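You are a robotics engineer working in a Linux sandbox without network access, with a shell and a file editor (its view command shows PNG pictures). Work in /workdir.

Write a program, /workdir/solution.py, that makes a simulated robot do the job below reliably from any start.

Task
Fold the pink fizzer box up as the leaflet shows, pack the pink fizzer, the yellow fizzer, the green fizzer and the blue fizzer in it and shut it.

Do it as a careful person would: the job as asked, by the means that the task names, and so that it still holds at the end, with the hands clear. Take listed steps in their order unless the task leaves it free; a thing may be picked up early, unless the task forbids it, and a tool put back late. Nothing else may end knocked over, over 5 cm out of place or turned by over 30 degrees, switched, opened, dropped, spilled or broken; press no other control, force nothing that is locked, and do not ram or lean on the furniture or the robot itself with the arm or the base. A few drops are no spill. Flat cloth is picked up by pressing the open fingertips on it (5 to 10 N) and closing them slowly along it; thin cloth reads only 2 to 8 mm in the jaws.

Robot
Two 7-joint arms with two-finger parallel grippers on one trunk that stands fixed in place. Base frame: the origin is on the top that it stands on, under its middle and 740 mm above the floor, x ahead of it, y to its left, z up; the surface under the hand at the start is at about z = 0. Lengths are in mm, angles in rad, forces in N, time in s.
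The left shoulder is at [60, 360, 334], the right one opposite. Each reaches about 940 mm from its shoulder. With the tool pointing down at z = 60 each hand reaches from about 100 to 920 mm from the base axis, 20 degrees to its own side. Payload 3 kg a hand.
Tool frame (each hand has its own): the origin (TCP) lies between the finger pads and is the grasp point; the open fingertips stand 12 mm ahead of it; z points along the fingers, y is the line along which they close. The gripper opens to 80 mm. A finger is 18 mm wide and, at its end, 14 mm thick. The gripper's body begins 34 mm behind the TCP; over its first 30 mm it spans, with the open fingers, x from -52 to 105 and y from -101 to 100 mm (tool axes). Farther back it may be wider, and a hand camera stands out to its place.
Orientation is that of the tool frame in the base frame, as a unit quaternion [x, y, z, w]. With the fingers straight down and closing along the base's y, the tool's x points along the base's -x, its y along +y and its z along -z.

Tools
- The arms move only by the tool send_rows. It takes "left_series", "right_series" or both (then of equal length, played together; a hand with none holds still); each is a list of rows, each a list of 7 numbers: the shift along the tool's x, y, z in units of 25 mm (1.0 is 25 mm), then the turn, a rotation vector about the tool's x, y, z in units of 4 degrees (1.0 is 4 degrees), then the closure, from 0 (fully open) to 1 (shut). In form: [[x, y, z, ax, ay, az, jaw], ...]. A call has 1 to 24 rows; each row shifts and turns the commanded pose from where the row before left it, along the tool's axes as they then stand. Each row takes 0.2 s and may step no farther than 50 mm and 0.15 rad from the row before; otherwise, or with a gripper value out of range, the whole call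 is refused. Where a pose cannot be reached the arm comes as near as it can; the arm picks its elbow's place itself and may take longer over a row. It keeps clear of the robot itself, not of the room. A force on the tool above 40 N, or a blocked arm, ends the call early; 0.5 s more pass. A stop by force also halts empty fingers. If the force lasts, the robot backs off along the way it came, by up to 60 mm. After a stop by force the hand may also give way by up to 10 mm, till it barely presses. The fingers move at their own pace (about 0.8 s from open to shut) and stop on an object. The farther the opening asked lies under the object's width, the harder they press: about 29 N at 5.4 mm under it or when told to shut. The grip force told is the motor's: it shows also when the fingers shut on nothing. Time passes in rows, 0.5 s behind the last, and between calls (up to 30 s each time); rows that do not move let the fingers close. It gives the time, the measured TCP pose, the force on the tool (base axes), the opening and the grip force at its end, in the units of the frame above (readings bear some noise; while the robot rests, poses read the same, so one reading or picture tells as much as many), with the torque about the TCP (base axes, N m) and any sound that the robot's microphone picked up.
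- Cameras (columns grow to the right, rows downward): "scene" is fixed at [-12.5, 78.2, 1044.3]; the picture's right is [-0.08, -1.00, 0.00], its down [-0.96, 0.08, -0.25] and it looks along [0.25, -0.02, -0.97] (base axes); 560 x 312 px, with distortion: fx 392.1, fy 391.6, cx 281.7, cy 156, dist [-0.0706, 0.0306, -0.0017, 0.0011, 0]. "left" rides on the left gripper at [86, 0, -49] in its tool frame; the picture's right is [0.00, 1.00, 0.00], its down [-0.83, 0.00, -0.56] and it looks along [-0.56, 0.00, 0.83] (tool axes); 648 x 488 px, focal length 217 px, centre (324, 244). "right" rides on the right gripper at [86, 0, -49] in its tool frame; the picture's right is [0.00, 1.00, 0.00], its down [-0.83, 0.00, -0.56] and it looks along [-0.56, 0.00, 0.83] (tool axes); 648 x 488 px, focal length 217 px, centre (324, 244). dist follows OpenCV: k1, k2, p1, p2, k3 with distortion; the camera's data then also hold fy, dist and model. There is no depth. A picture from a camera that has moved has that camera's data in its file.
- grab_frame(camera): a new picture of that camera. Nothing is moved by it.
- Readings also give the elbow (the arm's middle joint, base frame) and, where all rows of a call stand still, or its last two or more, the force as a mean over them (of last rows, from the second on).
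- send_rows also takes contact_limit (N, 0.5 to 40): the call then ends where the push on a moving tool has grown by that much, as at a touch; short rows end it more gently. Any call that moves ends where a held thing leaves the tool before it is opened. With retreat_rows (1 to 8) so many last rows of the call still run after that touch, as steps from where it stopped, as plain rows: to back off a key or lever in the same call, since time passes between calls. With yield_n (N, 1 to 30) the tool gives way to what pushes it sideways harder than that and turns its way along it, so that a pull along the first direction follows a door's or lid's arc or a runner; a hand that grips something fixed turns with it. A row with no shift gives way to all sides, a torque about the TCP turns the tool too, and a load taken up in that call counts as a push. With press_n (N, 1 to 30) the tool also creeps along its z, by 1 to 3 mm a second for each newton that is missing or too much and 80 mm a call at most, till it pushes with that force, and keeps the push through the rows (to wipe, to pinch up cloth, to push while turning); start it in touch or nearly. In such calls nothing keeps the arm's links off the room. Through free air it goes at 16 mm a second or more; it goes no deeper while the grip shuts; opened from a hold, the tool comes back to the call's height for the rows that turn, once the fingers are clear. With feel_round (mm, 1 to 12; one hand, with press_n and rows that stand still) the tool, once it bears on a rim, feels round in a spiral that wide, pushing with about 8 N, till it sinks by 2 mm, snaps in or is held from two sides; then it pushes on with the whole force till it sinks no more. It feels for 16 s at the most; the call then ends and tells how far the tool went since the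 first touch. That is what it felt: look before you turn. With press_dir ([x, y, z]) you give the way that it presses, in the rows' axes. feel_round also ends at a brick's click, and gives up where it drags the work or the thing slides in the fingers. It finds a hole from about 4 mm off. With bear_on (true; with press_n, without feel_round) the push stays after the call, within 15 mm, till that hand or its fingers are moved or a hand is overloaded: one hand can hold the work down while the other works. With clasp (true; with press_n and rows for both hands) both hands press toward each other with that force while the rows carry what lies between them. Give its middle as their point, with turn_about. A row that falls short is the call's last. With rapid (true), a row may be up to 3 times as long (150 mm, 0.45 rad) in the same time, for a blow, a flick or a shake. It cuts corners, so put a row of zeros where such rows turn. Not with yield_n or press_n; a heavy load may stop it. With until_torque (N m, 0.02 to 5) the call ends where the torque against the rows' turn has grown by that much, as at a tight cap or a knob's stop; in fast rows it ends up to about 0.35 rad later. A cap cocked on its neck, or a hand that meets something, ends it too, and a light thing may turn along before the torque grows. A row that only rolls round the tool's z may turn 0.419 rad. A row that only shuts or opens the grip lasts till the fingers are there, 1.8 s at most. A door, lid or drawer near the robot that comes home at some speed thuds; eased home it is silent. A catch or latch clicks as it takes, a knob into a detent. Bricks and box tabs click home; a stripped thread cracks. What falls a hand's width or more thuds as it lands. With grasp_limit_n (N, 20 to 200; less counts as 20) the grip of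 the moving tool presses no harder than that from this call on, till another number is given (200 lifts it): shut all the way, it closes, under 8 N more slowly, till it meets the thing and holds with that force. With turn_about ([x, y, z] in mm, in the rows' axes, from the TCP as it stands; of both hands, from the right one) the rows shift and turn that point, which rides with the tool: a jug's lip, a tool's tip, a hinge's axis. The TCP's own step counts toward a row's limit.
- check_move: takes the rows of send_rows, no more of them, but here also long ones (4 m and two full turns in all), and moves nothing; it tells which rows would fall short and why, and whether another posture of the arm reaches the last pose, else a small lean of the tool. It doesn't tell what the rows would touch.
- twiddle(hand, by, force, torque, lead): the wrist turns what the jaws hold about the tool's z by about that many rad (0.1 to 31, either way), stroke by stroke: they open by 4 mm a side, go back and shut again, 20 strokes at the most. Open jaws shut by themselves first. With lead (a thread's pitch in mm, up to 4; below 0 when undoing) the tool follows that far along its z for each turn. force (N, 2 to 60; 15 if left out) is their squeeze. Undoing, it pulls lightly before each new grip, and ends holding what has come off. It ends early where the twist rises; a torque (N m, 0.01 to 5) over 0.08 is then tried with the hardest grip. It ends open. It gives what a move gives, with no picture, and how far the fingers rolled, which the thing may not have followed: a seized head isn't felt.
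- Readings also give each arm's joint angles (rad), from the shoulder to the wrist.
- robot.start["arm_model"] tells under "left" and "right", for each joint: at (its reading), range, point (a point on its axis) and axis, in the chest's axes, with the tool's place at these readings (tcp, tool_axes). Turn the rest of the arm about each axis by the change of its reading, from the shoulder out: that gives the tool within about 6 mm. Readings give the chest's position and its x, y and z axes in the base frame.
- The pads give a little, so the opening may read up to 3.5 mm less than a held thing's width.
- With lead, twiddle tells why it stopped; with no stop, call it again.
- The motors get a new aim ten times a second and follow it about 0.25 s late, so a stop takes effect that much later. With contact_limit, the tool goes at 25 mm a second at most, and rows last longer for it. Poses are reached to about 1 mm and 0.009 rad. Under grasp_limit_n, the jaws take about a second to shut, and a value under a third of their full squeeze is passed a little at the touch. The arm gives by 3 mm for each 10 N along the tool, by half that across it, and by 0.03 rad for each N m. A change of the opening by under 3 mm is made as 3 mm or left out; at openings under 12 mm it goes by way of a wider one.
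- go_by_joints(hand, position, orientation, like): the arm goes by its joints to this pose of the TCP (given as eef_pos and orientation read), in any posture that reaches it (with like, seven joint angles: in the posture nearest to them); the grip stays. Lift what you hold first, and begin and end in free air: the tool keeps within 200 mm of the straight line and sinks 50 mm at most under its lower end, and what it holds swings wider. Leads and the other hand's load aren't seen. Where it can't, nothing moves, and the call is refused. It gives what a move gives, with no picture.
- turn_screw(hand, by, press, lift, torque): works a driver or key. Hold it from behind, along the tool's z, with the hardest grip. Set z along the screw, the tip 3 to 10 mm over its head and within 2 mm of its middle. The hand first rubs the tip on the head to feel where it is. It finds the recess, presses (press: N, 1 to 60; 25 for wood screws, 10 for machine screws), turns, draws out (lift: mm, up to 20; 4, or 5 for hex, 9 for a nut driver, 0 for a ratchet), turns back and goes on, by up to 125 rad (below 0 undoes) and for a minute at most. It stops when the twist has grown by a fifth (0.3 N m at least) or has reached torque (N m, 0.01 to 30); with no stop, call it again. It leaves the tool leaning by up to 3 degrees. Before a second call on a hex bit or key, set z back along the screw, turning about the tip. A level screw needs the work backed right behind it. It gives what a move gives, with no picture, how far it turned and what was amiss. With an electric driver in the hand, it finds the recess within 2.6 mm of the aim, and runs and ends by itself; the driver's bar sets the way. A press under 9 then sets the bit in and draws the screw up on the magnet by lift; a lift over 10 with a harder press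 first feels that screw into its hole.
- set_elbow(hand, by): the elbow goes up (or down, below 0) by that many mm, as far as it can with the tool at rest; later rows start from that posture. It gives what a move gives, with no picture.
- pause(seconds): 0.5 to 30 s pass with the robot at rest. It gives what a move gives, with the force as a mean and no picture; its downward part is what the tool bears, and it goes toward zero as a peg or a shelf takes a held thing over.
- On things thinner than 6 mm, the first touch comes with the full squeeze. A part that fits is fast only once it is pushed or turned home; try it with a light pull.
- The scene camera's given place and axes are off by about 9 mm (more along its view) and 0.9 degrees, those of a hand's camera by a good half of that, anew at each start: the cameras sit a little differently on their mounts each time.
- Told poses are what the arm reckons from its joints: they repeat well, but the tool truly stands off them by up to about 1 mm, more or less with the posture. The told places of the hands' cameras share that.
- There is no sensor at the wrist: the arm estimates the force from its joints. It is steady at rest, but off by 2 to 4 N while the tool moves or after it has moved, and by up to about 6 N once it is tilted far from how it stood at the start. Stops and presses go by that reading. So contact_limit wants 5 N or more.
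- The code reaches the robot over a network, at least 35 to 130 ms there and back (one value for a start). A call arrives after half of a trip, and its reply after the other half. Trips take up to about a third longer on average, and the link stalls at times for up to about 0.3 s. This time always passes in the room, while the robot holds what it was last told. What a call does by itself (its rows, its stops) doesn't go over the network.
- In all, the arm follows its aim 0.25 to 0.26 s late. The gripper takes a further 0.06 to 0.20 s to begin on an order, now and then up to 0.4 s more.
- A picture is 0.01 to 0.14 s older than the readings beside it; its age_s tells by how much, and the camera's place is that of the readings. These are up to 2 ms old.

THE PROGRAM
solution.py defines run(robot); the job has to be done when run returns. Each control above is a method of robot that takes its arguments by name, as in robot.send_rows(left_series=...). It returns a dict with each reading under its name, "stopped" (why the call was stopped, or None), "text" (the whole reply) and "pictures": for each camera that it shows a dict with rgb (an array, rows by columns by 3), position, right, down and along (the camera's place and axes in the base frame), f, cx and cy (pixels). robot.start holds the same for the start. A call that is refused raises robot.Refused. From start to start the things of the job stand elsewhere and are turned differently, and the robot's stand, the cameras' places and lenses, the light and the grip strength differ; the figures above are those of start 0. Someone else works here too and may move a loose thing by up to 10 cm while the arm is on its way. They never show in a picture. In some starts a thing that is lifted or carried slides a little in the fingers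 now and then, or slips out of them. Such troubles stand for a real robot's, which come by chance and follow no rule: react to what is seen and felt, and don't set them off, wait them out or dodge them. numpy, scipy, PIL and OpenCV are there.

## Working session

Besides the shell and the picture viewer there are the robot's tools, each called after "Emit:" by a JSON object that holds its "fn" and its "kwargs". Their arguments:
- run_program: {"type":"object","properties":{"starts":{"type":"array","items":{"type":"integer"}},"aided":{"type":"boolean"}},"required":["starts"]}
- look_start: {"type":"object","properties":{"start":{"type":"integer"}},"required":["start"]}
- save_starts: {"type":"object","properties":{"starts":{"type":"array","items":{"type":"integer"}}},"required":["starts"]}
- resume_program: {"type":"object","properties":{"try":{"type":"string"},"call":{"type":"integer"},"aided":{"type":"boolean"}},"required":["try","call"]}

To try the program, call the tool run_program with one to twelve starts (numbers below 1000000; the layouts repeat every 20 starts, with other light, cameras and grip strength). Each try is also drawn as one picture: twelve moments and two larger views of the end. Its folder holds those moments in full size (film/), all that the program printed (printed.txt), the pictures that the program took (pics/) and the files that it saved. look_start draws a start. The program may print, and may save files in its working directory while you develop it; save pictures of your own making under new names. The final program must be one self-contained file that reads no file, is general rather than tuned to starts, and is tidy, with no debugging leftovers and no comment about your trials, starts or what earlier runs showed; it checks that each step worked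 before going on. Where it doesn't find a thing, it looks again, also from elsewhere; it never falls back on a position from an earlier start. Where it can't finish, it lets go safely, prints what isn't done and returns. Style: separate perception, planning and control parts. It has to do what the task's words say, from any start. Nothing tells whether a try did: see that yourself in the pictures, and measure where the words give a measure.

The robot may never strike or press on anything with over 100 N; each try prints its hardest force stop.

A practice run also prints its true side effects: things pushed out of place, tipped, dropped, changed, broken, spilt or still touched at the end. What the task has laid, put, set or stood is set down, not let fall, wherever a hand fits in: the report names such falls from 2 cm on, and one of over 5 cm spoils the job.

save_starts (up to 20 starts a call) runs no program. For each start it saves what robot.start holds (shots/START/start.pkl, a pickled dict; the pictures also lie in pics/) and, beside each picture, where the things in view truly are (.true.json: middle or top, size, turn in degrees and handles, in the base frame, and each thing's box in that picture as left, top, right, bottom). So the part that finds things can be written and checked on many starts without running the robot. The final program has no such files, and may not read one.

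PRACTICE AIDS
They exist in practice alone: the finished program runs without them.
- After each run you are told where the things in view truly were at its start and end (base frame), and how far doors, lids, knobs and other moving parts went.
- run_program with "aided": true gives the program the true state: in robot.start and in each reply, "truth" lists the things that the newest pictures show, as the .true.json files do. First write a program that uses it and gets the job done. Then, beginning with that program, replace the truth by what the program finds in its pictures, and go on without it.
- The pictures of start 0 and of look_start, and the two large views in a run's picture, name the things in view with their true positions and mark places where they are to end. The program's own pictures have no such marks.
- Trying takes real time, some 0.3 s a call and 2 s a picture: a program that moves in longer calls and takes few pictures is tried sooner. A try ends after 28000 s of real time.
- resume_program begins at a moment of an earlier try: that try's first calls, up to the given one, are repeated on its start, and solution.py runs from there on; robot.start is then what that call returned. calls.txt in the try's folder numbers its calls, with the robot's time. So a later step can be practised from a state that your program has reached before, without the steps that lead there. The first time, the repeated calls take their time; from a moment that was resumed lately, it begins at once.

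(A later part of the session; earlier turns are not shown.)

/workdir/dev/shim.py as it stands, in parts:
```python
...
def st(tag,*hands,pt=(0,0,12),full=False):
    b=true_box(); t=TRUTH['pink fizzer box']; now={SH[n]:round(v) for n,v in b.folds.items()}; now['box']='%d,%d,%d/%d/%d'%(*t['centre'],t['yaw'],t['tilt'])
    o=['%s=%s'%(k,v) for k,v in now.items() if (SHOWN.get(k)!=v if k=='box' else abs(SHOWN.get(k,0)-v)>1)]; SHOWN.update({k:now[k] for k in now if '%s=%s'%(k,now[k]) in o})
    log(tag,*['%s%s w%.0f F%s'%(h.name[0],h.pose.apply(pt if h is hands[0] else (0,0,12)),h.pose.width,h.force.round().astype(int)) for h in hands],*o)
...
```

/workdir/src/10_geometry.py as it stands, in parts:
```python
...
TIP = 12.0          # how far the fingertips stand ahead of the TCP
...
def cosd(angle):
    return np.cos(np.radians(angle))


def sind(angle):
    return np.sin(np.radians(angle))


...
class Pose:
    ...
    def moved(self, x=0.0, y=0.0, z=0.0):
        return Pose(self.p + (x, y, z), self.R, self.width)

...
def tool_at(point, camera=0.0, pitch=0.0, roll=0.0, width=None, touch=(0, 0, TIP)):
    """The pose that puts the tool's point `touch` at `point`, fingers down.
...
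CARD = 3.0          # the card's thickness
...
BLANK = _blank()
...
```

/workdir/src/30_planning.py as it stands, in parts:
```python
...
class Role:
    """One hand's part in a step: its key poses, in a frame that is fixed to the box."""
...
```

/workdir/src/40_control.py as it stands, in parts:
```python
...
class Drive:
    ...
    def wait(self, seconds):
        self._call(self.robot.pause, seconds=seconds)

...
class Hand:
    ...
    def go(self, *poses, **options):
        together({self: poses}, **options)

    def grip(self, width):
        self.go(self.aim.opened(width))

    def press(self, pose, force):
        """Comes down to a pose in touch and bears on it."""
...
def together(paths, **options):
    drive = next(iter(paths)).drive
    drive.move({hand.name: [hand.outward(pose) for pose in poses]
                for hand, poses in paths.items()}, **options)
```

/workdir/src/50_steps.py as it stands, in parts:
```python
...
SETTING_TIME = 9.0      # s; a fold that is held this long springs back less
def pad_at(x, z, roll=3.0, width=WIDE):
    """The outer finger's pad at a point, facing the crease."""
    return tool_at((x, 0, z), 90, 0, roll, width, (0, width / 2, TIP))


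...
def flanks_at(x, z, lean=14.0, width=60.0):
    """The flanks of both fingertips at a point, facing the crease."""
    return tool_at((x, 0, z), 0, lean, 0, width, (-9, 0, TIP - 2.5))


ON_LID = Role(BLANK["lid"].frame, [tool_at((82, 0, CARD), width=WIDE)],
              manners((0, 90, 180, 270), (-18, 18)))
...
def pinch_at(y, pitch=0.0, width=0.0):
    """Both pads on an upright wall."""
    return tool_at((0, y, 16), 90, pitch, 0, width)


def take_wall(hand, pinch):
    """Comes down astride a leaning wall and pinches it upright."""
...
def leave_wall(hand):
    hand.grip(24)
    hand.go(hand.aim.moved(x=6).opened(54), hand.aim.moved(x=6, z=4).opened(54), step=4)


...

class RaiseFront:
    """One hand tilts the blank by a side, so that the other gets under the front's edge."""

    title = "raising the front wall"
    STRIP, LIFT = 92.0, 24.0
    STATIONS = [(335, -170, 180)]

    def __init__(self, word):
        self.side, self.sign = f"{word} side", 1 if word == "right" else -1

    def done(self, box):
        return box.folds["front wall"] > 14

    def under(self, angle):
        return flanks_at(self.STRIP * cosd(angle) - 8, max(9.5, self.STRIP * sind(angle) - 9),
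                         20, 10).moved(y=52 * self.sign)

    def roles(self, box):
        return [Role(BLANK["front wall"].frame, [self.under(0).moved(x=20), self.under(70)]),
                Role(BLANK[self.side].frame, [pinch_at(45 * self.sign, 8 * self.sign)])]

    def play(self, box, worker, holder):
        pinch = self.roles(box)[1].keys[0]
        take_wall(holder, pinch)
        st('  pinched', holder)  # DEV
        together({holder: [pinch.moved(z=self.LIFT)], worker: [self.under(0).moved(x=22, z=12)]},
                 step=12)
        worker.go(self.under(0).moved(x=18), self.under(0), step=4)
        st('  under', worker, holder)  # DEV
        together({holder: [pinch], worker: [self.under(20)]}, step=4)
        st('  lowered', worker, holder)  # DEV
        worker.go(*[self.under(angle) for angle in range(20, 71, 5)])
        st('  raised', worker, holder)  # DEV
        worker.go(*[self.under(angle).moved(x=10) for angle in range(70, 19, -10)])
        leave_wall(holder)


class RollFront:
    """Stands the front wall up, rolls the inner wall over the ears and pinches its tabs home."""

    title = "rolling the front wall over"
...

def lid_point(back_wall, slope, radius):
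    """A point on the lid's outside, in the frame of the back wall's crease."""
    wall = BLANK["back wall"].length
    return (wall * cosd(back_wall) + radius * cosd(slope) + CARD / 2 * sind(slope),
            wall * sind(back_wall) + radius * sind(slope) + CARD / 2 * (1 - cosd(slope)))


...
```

Emit:
{"fn": "resume_program", "kwargs": {"try": "056_start13", "call": 72, "aided": true}}

```text
start 13: the program ran to its end; ended at 465 s after 172 calls; force stops 2, the hardest at 40 N; side effects: none; picture: runs/061_start13/film.png
truly, at the start (base frame, mm): pink fizzer box middle [327.0, -59.0, 2.0], turned 171.0 degrees; pink fizzer middle [332.0, 333.0, 13.0], turned 94.0 degrees; pink fizzer box inside top [327.0, -61.0, 3.0], turned 171.0 degrees; yellow fizzer middle [327.0, 409.0, 13.0], turned 94.0 degrees; green fizzer middle [256.0, 328.0, 13.0], turned 94.0 degrees; blue fizzer middle [251.0, 404.0, 13.0], turned 94.0 degrees; fizzer box leaflet middle [599.0, 249.0, 133.0], turned -88.0 degrees; pink fizzer box left front ear middle [443.0, 22.0, 2.0], turned to -0.0 degrees (shut 90.0, open 0.0); pink fizzer box left side middle [429.0, -75.0, 2.0], turned to 0.0 degrees (shut 90.0, open 0.0); pink fizzer box inner wall middle [349.0, 84.0, 2.0], turned to 0.0 degrees (shut 90.0, open 0.0); pink fizzer box wall top middle [345.0, 60.0, 2.0], turned to -0.0 degrees (shut 90.0, open 0.0); pink fizzer box front wall middle [341.0, 35.0, 2.0], turned to -0.0 degrees (shut 90.0, open 0.0); fizzer tray middle [292.0, 368.0, 6.0], turned 94.0 degrees; pink fizzer box left back ear middle [414.0, -169.0, 2.0], turned to 0.0 degrees (shut 90.0, open 0.0); pink fizzer box right front ear middle [240.0, 53.0, 2.0], turned to -0.0 degrees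 (shut 90.0, open 0.0); pink fizzer box back wall middle [312.0, -154.0, 2.0], turned to -0.0 degrees (shut 90.0, open 0.0)
truly, at the end (base frame, mm): pink fizzer box middle [385.0, -214.0, 2.0], turned 175.0 degrees; pink fizzer middle [332.0, 333.0, 13.0], turned 94.0 degrees; pink fizzer box inside top [385.0, -216.0, 3.0], turned 175.0 degrees; green fizzer middle [256.0, 328.0, 13.0], turned 94.0 degrees; pink fizzer box inner wall middle [393.0, -124.0, 57.0], turned to 63.0 degrees (shut 90.0, open 0.0); pink fizzer box wall top middle [394.0, -111.0, 38.0], turned to 16.5 degrees (shut 90.0, open 0.0); pink fizzer box left side middle [469.0, -222.0, 23.0], turned to 82.0 degrees (shut 90.0, open 0.0); pink fizzer box left front ear middle [450.0, -144.0, 27.0], turned to 80.6 degrees (shut 90.0, open 0.0); pink fizzer box left back ear middle [439.0, -297.0, 26.0], turned to 74.0 degrees (shut 90.0, open 0.0); pink fizzer box right front ear middle [334.0, -134.0, 27.0], turned to 80.2 degrees (shut 90.0, open 0.0); pink fizzer box right side middle [301.0, -206.0, 23.0], turned to 81.5 degrees (shut 90.0, open 0.0); pink fizzer box front wall middle [393.0, -126.0, 18.0], turned to 50.4 degrees (shut 90.0, open 0.0); pink fizzer box right back ear middle [316.0, -286.0, 26.0], turned to 72.6 degrees (shut 90.0, open 0.0); pink fizzer box back wall middle [376.0, -309.0, 2.0], turned to 0.0 degrees (shut 90.0, open 0.0); pink fizzer box lid middle [368.0, -399.0, 2.0], turned to -0.0 degrees (shut 90.0, open 0.0); fizzer box leaflet middle [599.0, 249.0, 133.0], turned -88.0 degrees
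truly, parts that move: pink fizzer box left front ear turns from 90 (shut) to 0 (open) degrees: -0 at the start, -5.6 to 144.1 on the way, 80.6 at the end; pink fizzer box left side turns from 90 (shut) to 0 (open) degrees: 0 at the start, 0 to 138.5 on the way, 82 at the end; pink fizzer box inner wall turns from 90 (shut) to 0 (open) degrees: 0 at the start, 0 to 114.3 on the way, 63 at the end; pink fizzer box wall top turns from 90 (shut) to 0 (open) degrees: -0 at the start, -0.1 to 33.6 on the way, 16.5 at the end; pink fizzer box front wall turns from 90 (shut) to 0 (open) degrees: -0 at the start, -0 to 92.1 on the way, 50.4 at the end; pink fizzer box left back ear turns from 90 (shut) to 0 (open) degrees: 0 at the start, -5.8 to 145.9 on the way, 74 at the end; pink fizzer box right front ear turns from 90 (shut) to 0 (open) degrees: -0 at the start, -4.4 to 140.6 on the way, 80.2 at the end; pink fizzer box back wall turns from 90 (shut) to 0 (open) degrees: -0 at the start, -0.1 to 0.8 on the way, 0 at the end
```

```bash
cd /workdir && sh dev/lg
```

```text
look t=128 n=2 Rs=68 Ls=68 box=311,-169,2/170/0
== folding the right side up 0.0s 
   cast lc ra
   gap 75 l m0.76 room inf r m0.54 room inf
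  fold l[-30.4   0.1  27.1] w40 F[4 0 2] r[13.8 -0.3  2.4] w60 F[1 2 4] Rs=138 RFe=-4 RBe=-5 Ls=79 box=315,-171,2/170/0
look t=167 n=18 Rs=82 RFe=-1 RBe=-1 Ls=68 box=314,-171,2/170/0
== folding the left side up 0.1s 
   cast rc la
   gap 81 l m0.57 room 52 r m0.37 room inf
  fold r[-30.    0.2  26.9] w40 F[3 0 4] l[13.4  0.5  2. ] w60 F[ 4 -1  5] Ls=138 LFe=-6 LBe=-6 box=311,-171,2/170/0
look t=210 n=34 Ls=82 LFe=-1 LBe=-1
== turning the left back ear in 0.3s 
   cast rd la-
   gap 169 l m0.54 room inf r m0.24 room 98
  ear r[-50.9  56.8  20.4] w0 F[3 1 2] l[27.   0.2  3.3] w80 F[ 2  4 19] Ls=77 LBe=146 box=309,-171,2/169/0
look t=240 n=48 Ls=74 LBe=74 box=309,-171,2/170/0
   slide 29 1 to [ 334.1 -175.4  178.5] in 1 tested 1 True
== dragging the box to where the arms have room 8.0s [-25.5   0.    8.5]
   cast rc
   gap 186 l m0.44 room inf r m0.18 room inf
  dragged r[ 28.5 -12.6  16.1] w3 F[-2  1  1] Ls=90 box=335,-175,2/178/0
look t=263 n=63 Ls=82
== turning the right front ear in 0.1s 
   cast la rd-
   gap 145 l m0.50 room 60 r m0.12 room inf
   HALT stopped in row 24 (right hand): the force on the tool passed its limit at 40 N (the readin
   TROUBLE stopped in row 24 (right hand): the forc
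look t=291 n=76 RFe=43 box=358,-213,2/175/0
== turning the right front ear in 0.1s 
   cast la rd-
   gap 142 l m0.65 room 95 r m0.18 room 96
  ear l[ 51.4 -57.1  19.7] w0 F[-1 -1  0] r[81.6 -0.3  3.5] w80 F[ 1 -7 22] RFe=141
look t=321 n=90 Rs=76 RFe=72
== turning the right back ear in 0.1s 
   cast lc rd-
   gap 7 l m0.98 room inf r m0.26 room 96
   HALT stopped in row 19 (left hand): the force on the tool passed its limit at 40 N (the reading
   TROUBLE stopped in row 19 (left hand): the force
look t=345 n=103 Rs=82 RBe=1 box=386,-209,2/175/0
== turning the right back ear in 0.1s 
   cast lb ra-
   gap 11 l m0.96 room inf r m0.13 room inf
  ear l[50.7 57.2 20.3] w0 F[0 1 1] r[82.7  0.3  3.5] w80 F[-1 -4 23] Rs=80 RBe=143
look t=372 n=117 Rs=74 RBe=73
== turning the left front ear in 0.1s 
   cast lb rb+
   gap 99 l m1.07 room 54 r m0.26 room inf
  ear l[-50.2 -56.6  20.2] w0 F[ 0 -1 -1] r[82.3  0.3  3.4] w80 F[-3 -8 21] LFe=144
look t=396 n=131 Ls=76 LFe=73
== raising the front wall 0.0s 
   cast la rc
   gap 136 l m0.80 room 26 r m0.38 room 75
  pinched r[  0.2 -45.   15.8] w3 F[-1  1  0] Ls=90 box=388,-208,2/175/0
  under l[ 94.9 -52.    3.2] w9 F[ 8  0 -2] r[  0.7 -47.6  39.5] w3 F[-2 -5  0] Ls=83 box=389,-212,15/175/7
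  lowered l[ 88.3 -51.9  16.7] w9 F[6 1 0] r[  0.2 -46.8  15.7] w3 F[ 0 -6  1] fw=10 wt=12 iw=10 Ls=89 box=387,-211,2/175/0
  raised l[ 31.4 -51.7  72. ] w9 F[ 3  1 -1] r[ -0.2 -45.3  16.2] w3 F[-2 -2  1] fw=56 wt=31 iw=8 RFe=77 LFe=87 box=387,-209,2/175/1
look t=428 n=150 fw=24 wt=16 iw=1 RFe=72 Ls=82 LFe=74 box=387,-208,2/175/0
== rolling the front wall over 0.1s 
   cast la rb+
   gap 209 l m0.58 room 96 r m0.26 room inf
  raised l[22.8  0.2 70. ] w43 F[ 2  0 -3] r[81.7  0.2  3.5] w80 F[-1 -7 20] fw=82 wt=29 iw=6 RFe=87 LFe=87 box=387,-208,2/175/1
  tip45 l[ 5.9 -0.  62. ] w43 F[1 1 2] fw=92 wt=34 iw=10 RFe=100 Ls=76 LFe=98 box=387,-208,2/175/0
  tip75 l[-2.5 -0.1 48.3] w44 F[ 1  3 10] wt=31 iw=42 Rs=76 RFe=102 Ls=78
  tuck22 l[-15.1  -1.9  38.7] w32 F[ 2 -2  9] wt=24 iw=86 Rs=81 RFe=94 Ls=80 LFe=93 box=388,-208,2/175/0
  tuck45 l[-14.1  -1.7  34.9] w30 F[ 2  1 17] iw=96 RFe=92
  tuck67 l[-11.1  -1.7  33.1] w26 F[ 0  2 23] fw=89 iw=107 RFe=89 Ls=82 LFe=89
  tuck90 l[-8.9 -1.8 33. ] w21 F[-4  3 25] wt=26 iw=112 Rs=84 Ls=84
  shut l[-7.6 -1.7 32.7] w18 F[-2  2 25] wt=30 iw=114
  open l[-7.9 -2.2 34.1] w30 F[-2  3  1] fw=86 wt=28 iw=104
look t=464 n=172 fw=50 wt=16 iw=63 Rs=82 RFe=80 Ls=82 LFe=81 box=385,-214,2/175/0
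```

```bash
cd /workdir && python3 - <<'E'
s=open('src/50_steps.py').read()
a=s.index('class RaiseFront'); b=s.index('def lid_point')
s=s[:a]+'''class RaiseFront:
    """Raises the front wall and hooks its top, so that this will pass over the ears.

    One hand tilts the blank by a side for a moment, so that the other gets under the edge.
    """

    title = "raising the front wall"
    LIFT = 24.0
    STATIONS = [(335, -170, 180)]

    def __init__(self, word):
        self.side, self.sign = f"{word} side", 1 if word == "right" else -1

    def done(self, box):
        return box.folds["front wall"] > 38 and box.folds["wall top"] > 40

    def behind_strip(self, wall, slope):
        """Near the edge of the strip that the wall top and the inner wall make."""
        lower = max(slope, 70)
        x = 43 * cosd(wall) + 50 * cosd(slope) - 9 * cosd(lower) + CARD / 2 * sind(slope)
        z = 43 * sind(wall) + 50 * sind(slope) - 9 * sind(lower) + CARD / 2 * (1 - cosd(slope))
        return flanks_at(x - 4, max(z, 9.5), 20, 10).moved(y=52 * self.sign)

    def behind_wall(self, wall):
        return flanks_at(36 * cosd(wall) - 2, max(36 * sind(wall), 12), 20, 10).moved(y=52 * self.sign)

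    def roles(self, box):
        return [Role(BLANK["front wall"].frame, [self.behind_strip(0, 0).moved(x=20),
                                                 self.behind_strip(45, 135), self.behind_wall(90)]),
                Role(BLANK[self.side].frame, [pinch_at(45 * self.sign, 8 * self.sign)])]

    def play(self, box, worker, holder):
        pinch, start = self.roles(box)[1].keys[0], self.behind_strip(0, 0)
        take_wall(holder, pinch)
        together({holder: [pinch.moved(z=self.LIFT)], worker: [start.moved(x=22, z=12)]}, step=12)
        worker.go(start.moved(x=18), start, step=4)
        together({holder: [pinch], worker: [self.behind_strip(11, 28)]}, step=4)
        st('  lowered', worker, holder)  # DEV
        worker.go(*[self.behind_strip(*shape) for shape in np.linspace((11, 28), (60, 90), 10)])
        st('  raised', worker, holder)  # DEV
        hook = [self.behind_strip(*shape) for shape in np.linspace((60, 90), (35, 158), 12)]
        worker.go(*hook)
        worker.drive.wait(SETTING_TIME)
        st('  hooked', worker, holder)  # DEV
        worker.go(hook[-1].moved(x=25, z=12), self.behind_wall(0).moved(x=24, z=35),
                  self.behind_wall(0).moved(x=20), step=8)
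        st('  back', worker)  # DEV
        worker.go(*[self.behind_wall(wall) for wall in range(20, 91, 7)], step=6)
        st('  up', worker, holder)  # DEV
        worker.go(self.behind_wall(70).moved(x=24), step=6)
        leave_wall(holder)


class RollFront:
    """Stands the front wall up, rolls the inner wall over the ears and pinches its tabs home."""

    title = "rolling the inner wall over the ears"
    STATIONS = [(380, -200, 178)]

    def done(self, box):
        return min(box.folds[name] for name in ("front wall", "wall top", "inner wall")) > 60

    @staticmethod
    def raising(wall):
        return pad_at(36 * cosd(wall), max(33, CARD / 2 + 36 * sind(wall)), 30, 37)

    @staticmethod
    def tucking(dip):
        """The outer pad on the front wall, the inner one on the inner wall."""
        x, roll = -7 - 25 * cosd(dip) - CARD / 2 * sind(dip), np.interp(dip, (-25, 0, 60), (30, 15, 0))
        width = (2 - x) / cosd(roll)
        return tool_at((x, 0, 44.5 - 25 * sind(dip)), 90, 0, roll, width, (0, -width / 2, TIP))

    def roles(self, box):
        return [Role(BLANK["front wall"].frame,
                     [self.raising(50).moved(x=55), self.tucking(-25), self.tucking(60)]), ON_LID]

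    def play(self, box, worker, holder):
        holder.press(*ON_LID.keys, 22)
        worker.go(self.raising(50).moved(x=55), step=15)
        worker.go(*[self.raising(wall) for wall in range(50, 89, 6)], step=6)
        st('  raised', worker, holder)  # DEV
        for part in np.array_split(np.arange(-22.5, 91, 7.5), 4):  # DEV
            worker.go(*[self.tucking(angle) for angle in part], step=3)
            st('  tuck%d' % part[-1], worker)  # DEV
        worker.grip(0)
        st('  shut', worker)  # DEV
        worker.grip(30)
        st('  open', worker)  # DEV


'''+s[b:]
open('src/50_steps.py','w').write(s)
E
sh dev/mk f1; sed -n 201,204p runs/061_start13/calls.txt
```

```text
201 396.2 s go_by_joints
202 396.2 s grab_frame
203 396.3 s grab_frame
204 399.0 s go_by_joints
```

Emit:
{"fn": "resume_program", "kwargs": {"try": "061_start13", "call": 203, "aided": true}}

```text
start 13: the program ran to its end; ended at 492 s after 56 calls; force stops 2, the hardest at 40 N; side effects: none; picture: runs/062_start13/film.png
truly, at the start (base frame, mm): pink fizzer box middle [327.0, -59.0, 2.0], turned 171.0 degrees; pink fizzer middle [332.0, 333.0, 13.0], turned 94.0 degrees; pink fizzer box inside top [327.0, -61.0, 3.0], turned 171.0 degrees; yellow fizzer middle [327.0, 409.0, 13.0], turned 94.0 degrees; green fizzer middle [256.0, 328.0, 13.0], turned 94.0 degrees; blue fizzer middle [251.0, 404.0, 13.0], turned 94.0 degrees; fizzer box leaflet middle [599.0, 249.0, 133.0], turned -88.0 degrees; pink fizzer box left front ear middle [443.0, 22.0, 2.0], turned to -0.0 degrees (shut 90.0, open 0.0); pink fizzer box left side middle [429.0, -75.0, 2.0], turned to 0.0 degrees (shut 90.0, open 0.0); pink fizzer box inner wall middle [349.0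, 84.0, 2.0], turned to 0.0 degrees (shut 90.0, open 0.0); pink fizzer box wall top middle [345.0, 60.0, 2.0], turned to -0.0 degrees (shut 90.0, open 0.0); pink fizzer box front wall middle [341.0, 35.0, 2.0], turned to -0.0 degrees (shut 90.0, open 0.0); fizzer tray middle [292.0, 368.0, 6.0], turned 94.0 degrees; pink fizzer box left back ear middle [414.0, -169.0, 2.0], turned to 0.0 degrees (shut 90.0, open 0.0); pink fizzer box right front ear middle [240.0, 53.0, 2.0], turned to -0.0 degrees (shut 90.0, open 0.0); pink fizzer box back wall middle [312.0, -154.0, 2.0], turned to -0.0 degrees (shut 90.0, open 0.0)
truly, at the end (base frame, mm): pink fizzer box middle [340.0, -163.0, 2.0], turned -177.0 degrees; pink fizzer middle [332.0, 333.0, 13.0], turned 94.0 degrees; pink fizzer box inside top [340.0, -165.0, 3.0], turned -177.0 degrees; green fizzer middle [256.0, 328.0, 13.0], turned 94.0 degrees; pink fizzer box left back ear middle [409.0, -237.0, 29.0], turned to 73.9 degrees (shut 90.0, open 0.0); pink fizzer box left side middle [427.0, -158.0, 22.0], turned to 74.5 degrees (shut 90.0, open 0.0); pink fizzer box right back ear middle [279.0, -244.0, 29.0], turned to 72.5 degrees (shut 90.0, open 0.0); pink fizzer box inner wall middle [334.0, -52.0, 61.0], turned to 0.7 degrees (shut 90.0, open 0.0); pink fizzer box left front ear middle [398.0, -82.0, 29.0], turned to 74.4 degrees (shut 90.0, open 0.0); pink fizzer box back wall middle [345.0, -259.0, 2.0], turned to -0.2 degrees (shut 90.0, open 0.0); pink fizzer box wall top middle [335.0, -60.0, 38.0], turned to 20.8 degrees (shut 90.0, open 0.0); pink fizzer box right side middle [252.0, -168.0, 22.0], turned to 73.0 degrees (shut 90.0, open 0.0); pink fizzer box front wall middle [336.0, -75.0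, 18.0], turned to 49.7 degrees (shut 90.0, open 0.0); pink fizzer box right front ear middle [273.0, -88.0, 30.0], turned to 73.3 degrees (shut 90.0, open 0.0); pink fizzer box left lid wing middle [443.0, -347.0, 2.0], turned to 0.5 degrees (shut 90.0, open 0.0); pink fizzer box lid middle [350.0, -349.0, 2.0], turned to 0.1 degrees (shut 90.0, open 0.0)
truly, parts that move: pink fizzer box left front ear turns from 90 (shut) to 0 (open) degrees: -0 at the start, -5.6 to 144.1 on the way, 74.4 at the end; pink fizzer box left side turns from 90 (shut) to 0 (open) degrees: 0 at the start, 0 to 138.5 on the way, 74.5 at the end; pink fizzer box inner wall turns from 90 (shut) to 0 (open) degrees: 0 at the start, 0 to 9.2 on the way, 0.7 at the end; pink fizzer box wall top turns from 90 (shut) to 0 (open) degrees: -0 at the start, -0.1 to 25.4 on the way, 20.8 at the end; pink fizzer box front wall turns from 90 (shut) to 0 (open) degrees: -0 at the start, -0 to 91.7 on the way, 49.7 at the end; pink fizzer box left back ear turns from 90 (shut) to 0 (open) degrees: 0 at the start, -5.8 to 145.9 on the way, 73.9 at the end; pink fizzer box right front ear turns from 90 (shut) to 0 (open) degrees: -0 at the start, -4.4 to 140.6 on the way, 73.3 at the end; pink fizzer box back wall turns from 90 (shut) to 0 (open) degrees: -0 at the start, -0.2 to 0.5 on the way, -0.2 at the end
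```

```bash
cd /workdir && sh dev/lg
```

```text
look t=396 n=2 Rs=74 RFe=72 RBe=73 Ls=76 LFe=73 LBe=74 box=386,-209,2/175/0
== raising the front wall 0.1s 
   cast la rc
   gap 137 l m0.80 room 25 r m0.37 room 75
  lowered l[ 88.6 -51.8  17.3] w9 F[ 4  1 -1] r[  0.6 -46.5  16.1] w3 F[-1 -2  3] fw=12 wt=10 iw=9 Ls=89 box=387,-211,2/175/0
  raised l[ 27.  -51.5  73.9] w9 F[ 3  1 -1] r[ -0.1 -45.1  15.8] w3 F[-3  0 -1] fw=63 wt=24 iw=7 RFe=80 LFe=88 box=387,-209,2/175/1
  hooked l[  2.7 -53.8  47.4] w9 F[ 9  6 23] r[  0.8 -47.4  15.3] w3 F[-1 -7 -1] fw=92 iw=1 RFe=97 LFe=113 box=388,-211,2/175/0
  back l[ 62.5 -52.8   9.8] w9 F[5 1 6] fw=39 iw=8 RFe=72 LFe=86 box=388,-210,2/175/0
  up l[  7.4 -52.1  30.2] w9 F[ 8  2 -2] r[  0.4 -47.2  15.7] w3 F[ 0 -5  0] fw=91 wt=20 iw=1 RFe=94 LFe=90 box=387,-211,2/175/0
look t=447 n=25 fw=52 RFe=74 Ls=82 LFe=81 box=384,-215,2/175/0
   slide 83 3 to [ 340.4 -163.   183. ] in 1 tested 1 True
== dragging the box to where the arms have room 3.1s [ 48. -48.   8.]
   cast rc
   gap 201 l m0.44 room inf r m0.38 room 85
  dragged r[-45.7  34.6  15.8] w3 F[-1  0  0] Ls=90 LFe=87 box=341,-162,2/-177/0
look t=466 n=40 Ls=82 LFe=81
== raising the front wall 0.0s 
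   cast la rc
   gap 42 l m0.51 room 71 r m0.32 room inf
  lowered l[ 88.  -52.1  16.5] w10 F[ 0  1 -2] r[  0.  -45.1  15.8] w3 F[-3  2  2] fw=50 Ls=90 LFe=87 box=342,-162,2/-177/0
   HALT out of reach
   ! left hand: row 4 (row 4: the arm would meet the other arm; short by 10.0 mm and 0.0 rad)
   TROUBLE out of reach
look t=492 n=56 Ls=74 LFe=74 box=340,-163,2/-177/0
```

```bash
cd /workdir && ls && wc -l src/* dev/* && cat src/10_geometry.py
```

```text
__pycache__
dev
pics
runs
shots
solution.py
src
start0
w
  296 src/10_geometry.py
  268 src/30_planning.py
  127 src/40_control.py
  445 src/50_steps.py
   56 src/60_job.py
   29 dev/base0.py
   74 dev/base1.py
   56 dev/coll.py
   25 dev/e1.py
   31 dev/e2.py
   20 dev/e3.py
   24 dev/e4.py
   21 dev/e5.py
   16 dev/e6.py
   32 dev/e7.py
   17 dev/e8.py
   31 dev/e9.py
   68 dev/env.py
   12 dev/f0.py
    9 dev/f1.py
   12 dev/f2.py
   23 dev/hv.py
   38 dev/kin.py
   22 dev/kin0.py
   25 dev/lay.py
    1 dev/lg
    1 dev/mk
   16 dev/mont.py
   84 dev/ops1.py
   77 dev/ops2.py
    6 dev/pre.py
   52 dev/shim.py
   11 dev/t.py
   17 dev/viz.py
 2042 total
"""Fold the pink fizzer box, pack the four fizzers in it and shut it.

Lengths are in mm, forces in N and angles in degrees; only joint angles are in rad.
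The parts of this file: geometry, perception, planning, control, the steps and the job.
"""
import itertools
from contextlib import suppress
from dataclasses import dataclass, field, replace

import cv2
import numpy as np
from scipy import ndimage
from scipy.optimize import least_squares
from scipy.spatial import cKDTree
from scipy.spatial.transform import Rotation

# ======================================================================================
# Geometry: poses, the robot's arms and the box's blank
# ======================================================================================

HANDS = ("left", "right")
OTHER = {"left": "right", "right": "left"}
OWN_SIDE = {"left": 1, "right": -1}
UP = np.array([0.0, 0.0, 1.0])
TIP = 12.0          # how far the fingertips stand ahead of the TCP
FINGER = 14.0       # a fingertip's thickness
WIDE = 80.0         # the gripper's full opening


def cosd(angle):
    return np.cos(np.radians(angle))


def sind(angle):
    return np.sin(np.radians(angle))


def wrap(angle):
    return (angle + 180) % 360 - 180


def heading(azimuth):
    return np.array([cosd(azimuth), sind(azimuth), 0.0])


def turn(axis, angle):
    return cv2.Rodrigues(np.radians(angle) * np.asarray(axis, float))[0]


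class Pose:
    """A frame. As an aim for a hand it may also name the gripper's opening."""

    def __init__(self, p=(0, 0, 0), R=np.eye(3), width=None):
        self.p, self.R, self.width = np.array(p, float), R, width

    def __matmul__(self, other):
        return Pose(self.apply(other.p), self.R @ other.R, other.width)

    def apply(self, points):
        return np.asarray(points, float) @ self.R.T + self.p

    def inverse(self):
        return Pose(-self.R.T @ self.p, self.R.T)

    def moved(self, x=0.0, y=0.0, z=0.0):
        return Pose(self.p + (x, y, z), self.R, self.width)

    def raised_to(self, z):
        return self.moved(z=max(0.0, z - self.p[2]))

    def opened(self, width):
        return Pose(self.p, self.R, width)


def on_table(x, y, yaw):
    return Pose((x, y, 0), turn(UP, yaw))


def tool_at(point, camera=0.0, pitch=0.0, roll=0.0, width=None, touch=(0, 0, TIP)):
    """The pose that puts the tool's point `touch` at `point`, fingers down.

    The camera stands toward the azimuth `camera`; the hand leans toward its camera by
    `pitch` and toward the tool's +y by `roll`.
    """
    R = (turn(UP, camera - 180) @ turn((0, 1, 0), -pitch) @ turn((1, 0, 0), -roll)
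         @ np.diag([-1.0, 1.0, -1.0]))
    return Pose(np.asarray(point, float) - R @ touch, R, width)


def _beads(link, start, end, radius, count):
    return [(link, centre, radius) for centre in np.linspace(start, end, count)]


class Arm:
    """Kinematics of one arm, and its shape as a string of spheres."""

    UPPER, FORE, ELBOW, WRIST, REACH = 316.0, 384.0, 82.5, 88.0, 207.0
    OFFSETS = np.array([(0, 0, 0), (0, 0, 0), (0, 0, UPPER), (ELBOW, 0, 0),
                        (-ELBOW, 0, FORE), (0, 0, 0), (-WRIST, 0, REACH)])
    LINKS = (_beads(2, (0, 0, -190), (0, 0, -80), 60, 3)
             + _beads(3, (0, -55, 0), (0, 55, 0), 60, 3)
             + _beads(4, (0, 0, -300), (0, 0, -220), 60, 3)
             + _beads(4, (0, 40, -180), (0, 40, -180), 48, 1)
             + _beads(4, (0, 75, -130), (0, 85, -60), 34, 3)
             + _beads(4, (0, 50, 0), (0, 80, 0), 52, 2)
             + _beads(5, (0, 0, 0), (-40, 0, 0), 50, 2)
             + _beads(5, (-88, 0, -36), (-88, 0, 64), 46, 4))
    HAND = (_beads(6, (0, -62, -122), (0, -62, -122), 28, 1)
            + _beads(6, (0, -72, -60), (0, 72, -60), 31, 7)
            + _beads(6, (0, -78, -80), (0, 78, -80), 26, 7)
            + _beads(6, (-38, 0, -52), (-38, 0, -72), 22, 2)
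            + _beads(6, (93, 0, -60), (93, 0, -60), 22, 1)
            + _beads(6, (45, 0, -82), (70, 0, -72), 10, 3)
            + _beads(6, (0, -47, -10), (0, 47, -10), 14, 2))
    RADII = np.array([radius for _, _, radius in LINKS + HAND])

    def __init__(self, hand, start):
        model = start["arm_model"][hand]
        self.shoulder = np.add(start["chest position"], model["point"][0])
        self.limits = np.array(model["range"], float)
        self.mirror = -OWN_SIDE[hand]
        self.signs = np.array([self.mirror, 1] * 3 + [self.mirror], float)

    def margin(self, postures):
        """How far each posture stays from the nearest joint limit."""
        return np.minimum(postures - self.limits[:, 0], self.limits[:, 1] - postures).min(-1)

    def spheres(self, postures):
        """The centres of the arm's spheres for each posture."""
        q = np.asarray(postures, float) * self.signs
        origin, R, frames = self.shoulder, np.eye(3), []
        for i, offset in enumerate(self.OFFSETS):
            origin = origin + R @ offset
            spin = np.outer(q[..., i], (0, 1, 0) if i % 2 else UP)
            R = R @ Rotation.from_rotvec(spin).as_matrix().reshape(*q.shape[:-1], 3, 3)
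            frames.append((origin, R))
        return np.stack([frames[i][0] + frames[i][1] @ (centre * (1, self.mirror, 1))
                         for i, centre, _ in self.LINKS + self.HAND], -2)

    def postures(self, pose, samples=120):
        """All postures that reach a pose, sampled along the last joint's range."""
        q7 = np.linspace(*self.limits[6], samples) * self.signs[6]
        tool = pose.R[:, 2]
        aside = np.outer(np.cos(q7), pose.R[:, 0]) - np.outer(np.sin(q7), pose.R[:, 1])
        axis6 = np.cross(tool, aside)
        wrist = pose.p - self.REACH * tool + self.WRIST * aside - self.shoulder
        span = np.linalg.norm(wrist, axis=1)
        ray = wrist / span[:, None]
        upper, fore = np.hypot(self.ELBOW, (self.UPPER, self.FORE))
        kinks = np.arctan2(self.ELBOW, (self.UPPER, self.FORE))

        def between(a, b, axis):
            return np.arctan2((np.cross(a, b) * axis).sum(1), (a * b).sum(1))

        found = []
        with np.errstate(invalid="ignore"):
            q4 = kinks.sum() + np.arccos((span**2 - upper**2 - fore**2) / (2 * upper * fore))
            bend = q4 - np.arctan2(self.ELBOW + fore * np.sin(q4 - kinks[1]),
                                   self.UPPER + fore * np.cos(q4 - kinks[1]))
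            along, across = ray @ tool, -(ray * aside).sum(1)
            for wrist_sign, shoulder_sign in itertools.product((1, -1), repeat=2):
                q6 = np.arctan2(across, along) + wrist_sign * np.arccos(
                    np.cos(bend) / np.hypot(along, across))
                q6 = (q6 + 1.5) % (2 * np.pi) - 1.5
                axis5 = np.outer(np.cos(q6), tool) - np.sin(q6)[:, None] * aside
                axis4 = np.cross(ray, axis5) / np.sin(bend)[:, None]
                axis3 = (np.cos(q4)[:, None] * axis5
                         - np.sin(q4)[:, None] * np.cross(axis4, axis5))
                q2 = shoulder_sign * np.arccos(axis3[:, 2])
                q1 = np.arctan2(shoulder_sign * axis3[:, 1], shoulder_sign * axis3[:, 0])
                axis2 = np.c_[-np.sin(q1), np.cos(q1), 0 * q1]
                found.append(np.c_[q1, q2, between(axis2, axis4, axis3), q4,
                                   between(axis4, axis6, axis5), q6, q7] * self.signs)
            found = np.vstack(found)
            return found[self.margin(found) > 0]

    def nearest(self, pose, like):
        """For each posture in `like`, the nearest one that reaches the pose, or None."""
        found = self.postures(pose, 200)
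        if not len(found):
            return None
        return found[((np.asarray(like)[..., None, :] - found) ** 2).sum(-1).argmin(-1)]


def _ring(centre, radius):
    return [centre + radius * heading(azimuth) for azimuth in range(0, 360, 20)]


# Surface points of the camera mast between the arms: its foot, its bar and its pole.
TRUNK = np.vstack([_ring((0, 0, z), 46) for z in (0, 20, 40)]
                  + [list(itertools.product(range(-120, 81, 10), (-23, 0, 23), (88, 105)))]
                  + [_ring((15 - 0.2 * z, 0, z), 20) for z in range(105, 700, 20)])
ARM_FEET = np.vstack([_ring((x, 360 * side, 0), radius) for side in (1, -1)
                      for x, radius in ((60, 80), (40, 100))])

CARD = 3.0          # the card's thickness
HEIGHT = 46.0       # the folded box's height


@dataclass(frozen=True)
class Panel:
    """A panel of the flat blank: x runs across it, y from the base toward the lid."""

    parent: str
    crease: tuple       # a point of the crease that joins it to its parent
    azimuth: float      # the way in which it reaches out from that crease
    outline: np.ndarray

    @property
    def frame(self):
        """On the table under the crease, with x along the flat panel."""
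        return on_table(*self.crease, self.azimuth)

    @property
    def length(self):
        return ((self.outline - self.crease) @ heading(self.azimuth)[:2]).max()


def _blank():
    def across(half):
        return np.array(half + [(-x, y) for x, y in half[::-1]], float)

    panels = {
        "base": Panel("", (0, 0), 0, across([(81.5, -74), (81.5, 74)])),
        "front wall": Panel("base", (0, -74), -90, across([(82, -117), (82, -74)])),
        "wall top": Panel("front wall", (0, -117), -90, across([(79, -124), (79, -117)])),
        "inner wall": Panel("wall top", (0, -124), -90, across([(78, -167), (78, -124)])),
        "back wall": Panel("base", (0, 74), 90, across([(82, 74), (82, 117)])),
        "lid": Panel("back wall", (0, 117), 90, across([(77, 117), (77, 255)])),
        "lid flap": Panel("lid", (0, 255), 90, across([(71, 255), (60, 290)])),
    }
    for word, sign in (("right", 1), ("left", -1)):
        side, outward = f"{word} side", 90 - 90 * sign
        for name, parent, crease, azimuth, outline in (
            ("side", "base", (81.5, 0), outward,
             [(81.5, -71), (125, -71), (125, 71), (81.5, 71)]),
            ("front ear", side, (103, -70.7), -90,
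             [(84, -128), (114, -128), (123, -109), (123, -70.7), (84, -70.7)]),
            ("back ear", side, (103, 70.7), 90,
             [(84, 70.7), (123, 70.7), (123, 102), (114, 121), (84, 121)]),
            ("lid wing", "lid", (77, 198), outward,
             [(77, 122), (80, 122), (112, 162), (112, 235), (100, 249), (77, 249)]),
        ):
            panels[f"{word} {name}"] = Panel(parent, (sign * crease[0], crease[1]), azimuth,
                                             (np.array(outline, float) * (sign, 1))[::sign])
    return panels


BLANK = _blank()
CREASES = tuple(name for name, panel in BLANK.items() if panel.parent)


@dataclass(frozen=True)
class Box:
    """Where the box's base lies, and how far each crease is folded."""

    x: float
    y: float
    yaw: float
    folds: dict = field(default_factory=lambda: dict.fromkeys(CREASES, 0.0))

    @property
    def frame(self):
        return on_table(self.x, self.y, self.yaw)

    @property
    def place(self):
        return np.array([self.x, self.y, self.yaw])

    def placed(self, place):
        return Box(*place, self.folds)

    def folded(self, folds):
        return replace(self, folds={**self.folds, **folds})

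    def placements(self):
        """For each panel, the map from the flat blank to the base frame."""
        placed = {"base": self.frame}
        for name in CREASES:
            panel = BLANK[name]
            pivot = np.array([*panel.crease, CARD / 2])
            R = turn(heading(panel.azimuth - 90), self.folds[name])
            placed[name] = placed[panel.parent] @ Pose(pivot - R @ pivot, R)
        return placed

    def edge_points(self, spacing):
        """Points all along the panels' edges, in the base frame."""
        points = []
        for name, placement in self.placements().items():
            corners = np.pad(BLANK[name].outline, ((0, 0), (0, 1)), constant_values=CARD / 2)
            for a, b in zip(corners, np.roll(corners, -1, 0)):
                count = int(np.linalg.norm(b - a) / spacing) + 1
                points.append(placement.apply(np.linspace(a, b, count, endpoint=False)))
        return np.vstack(points)
```

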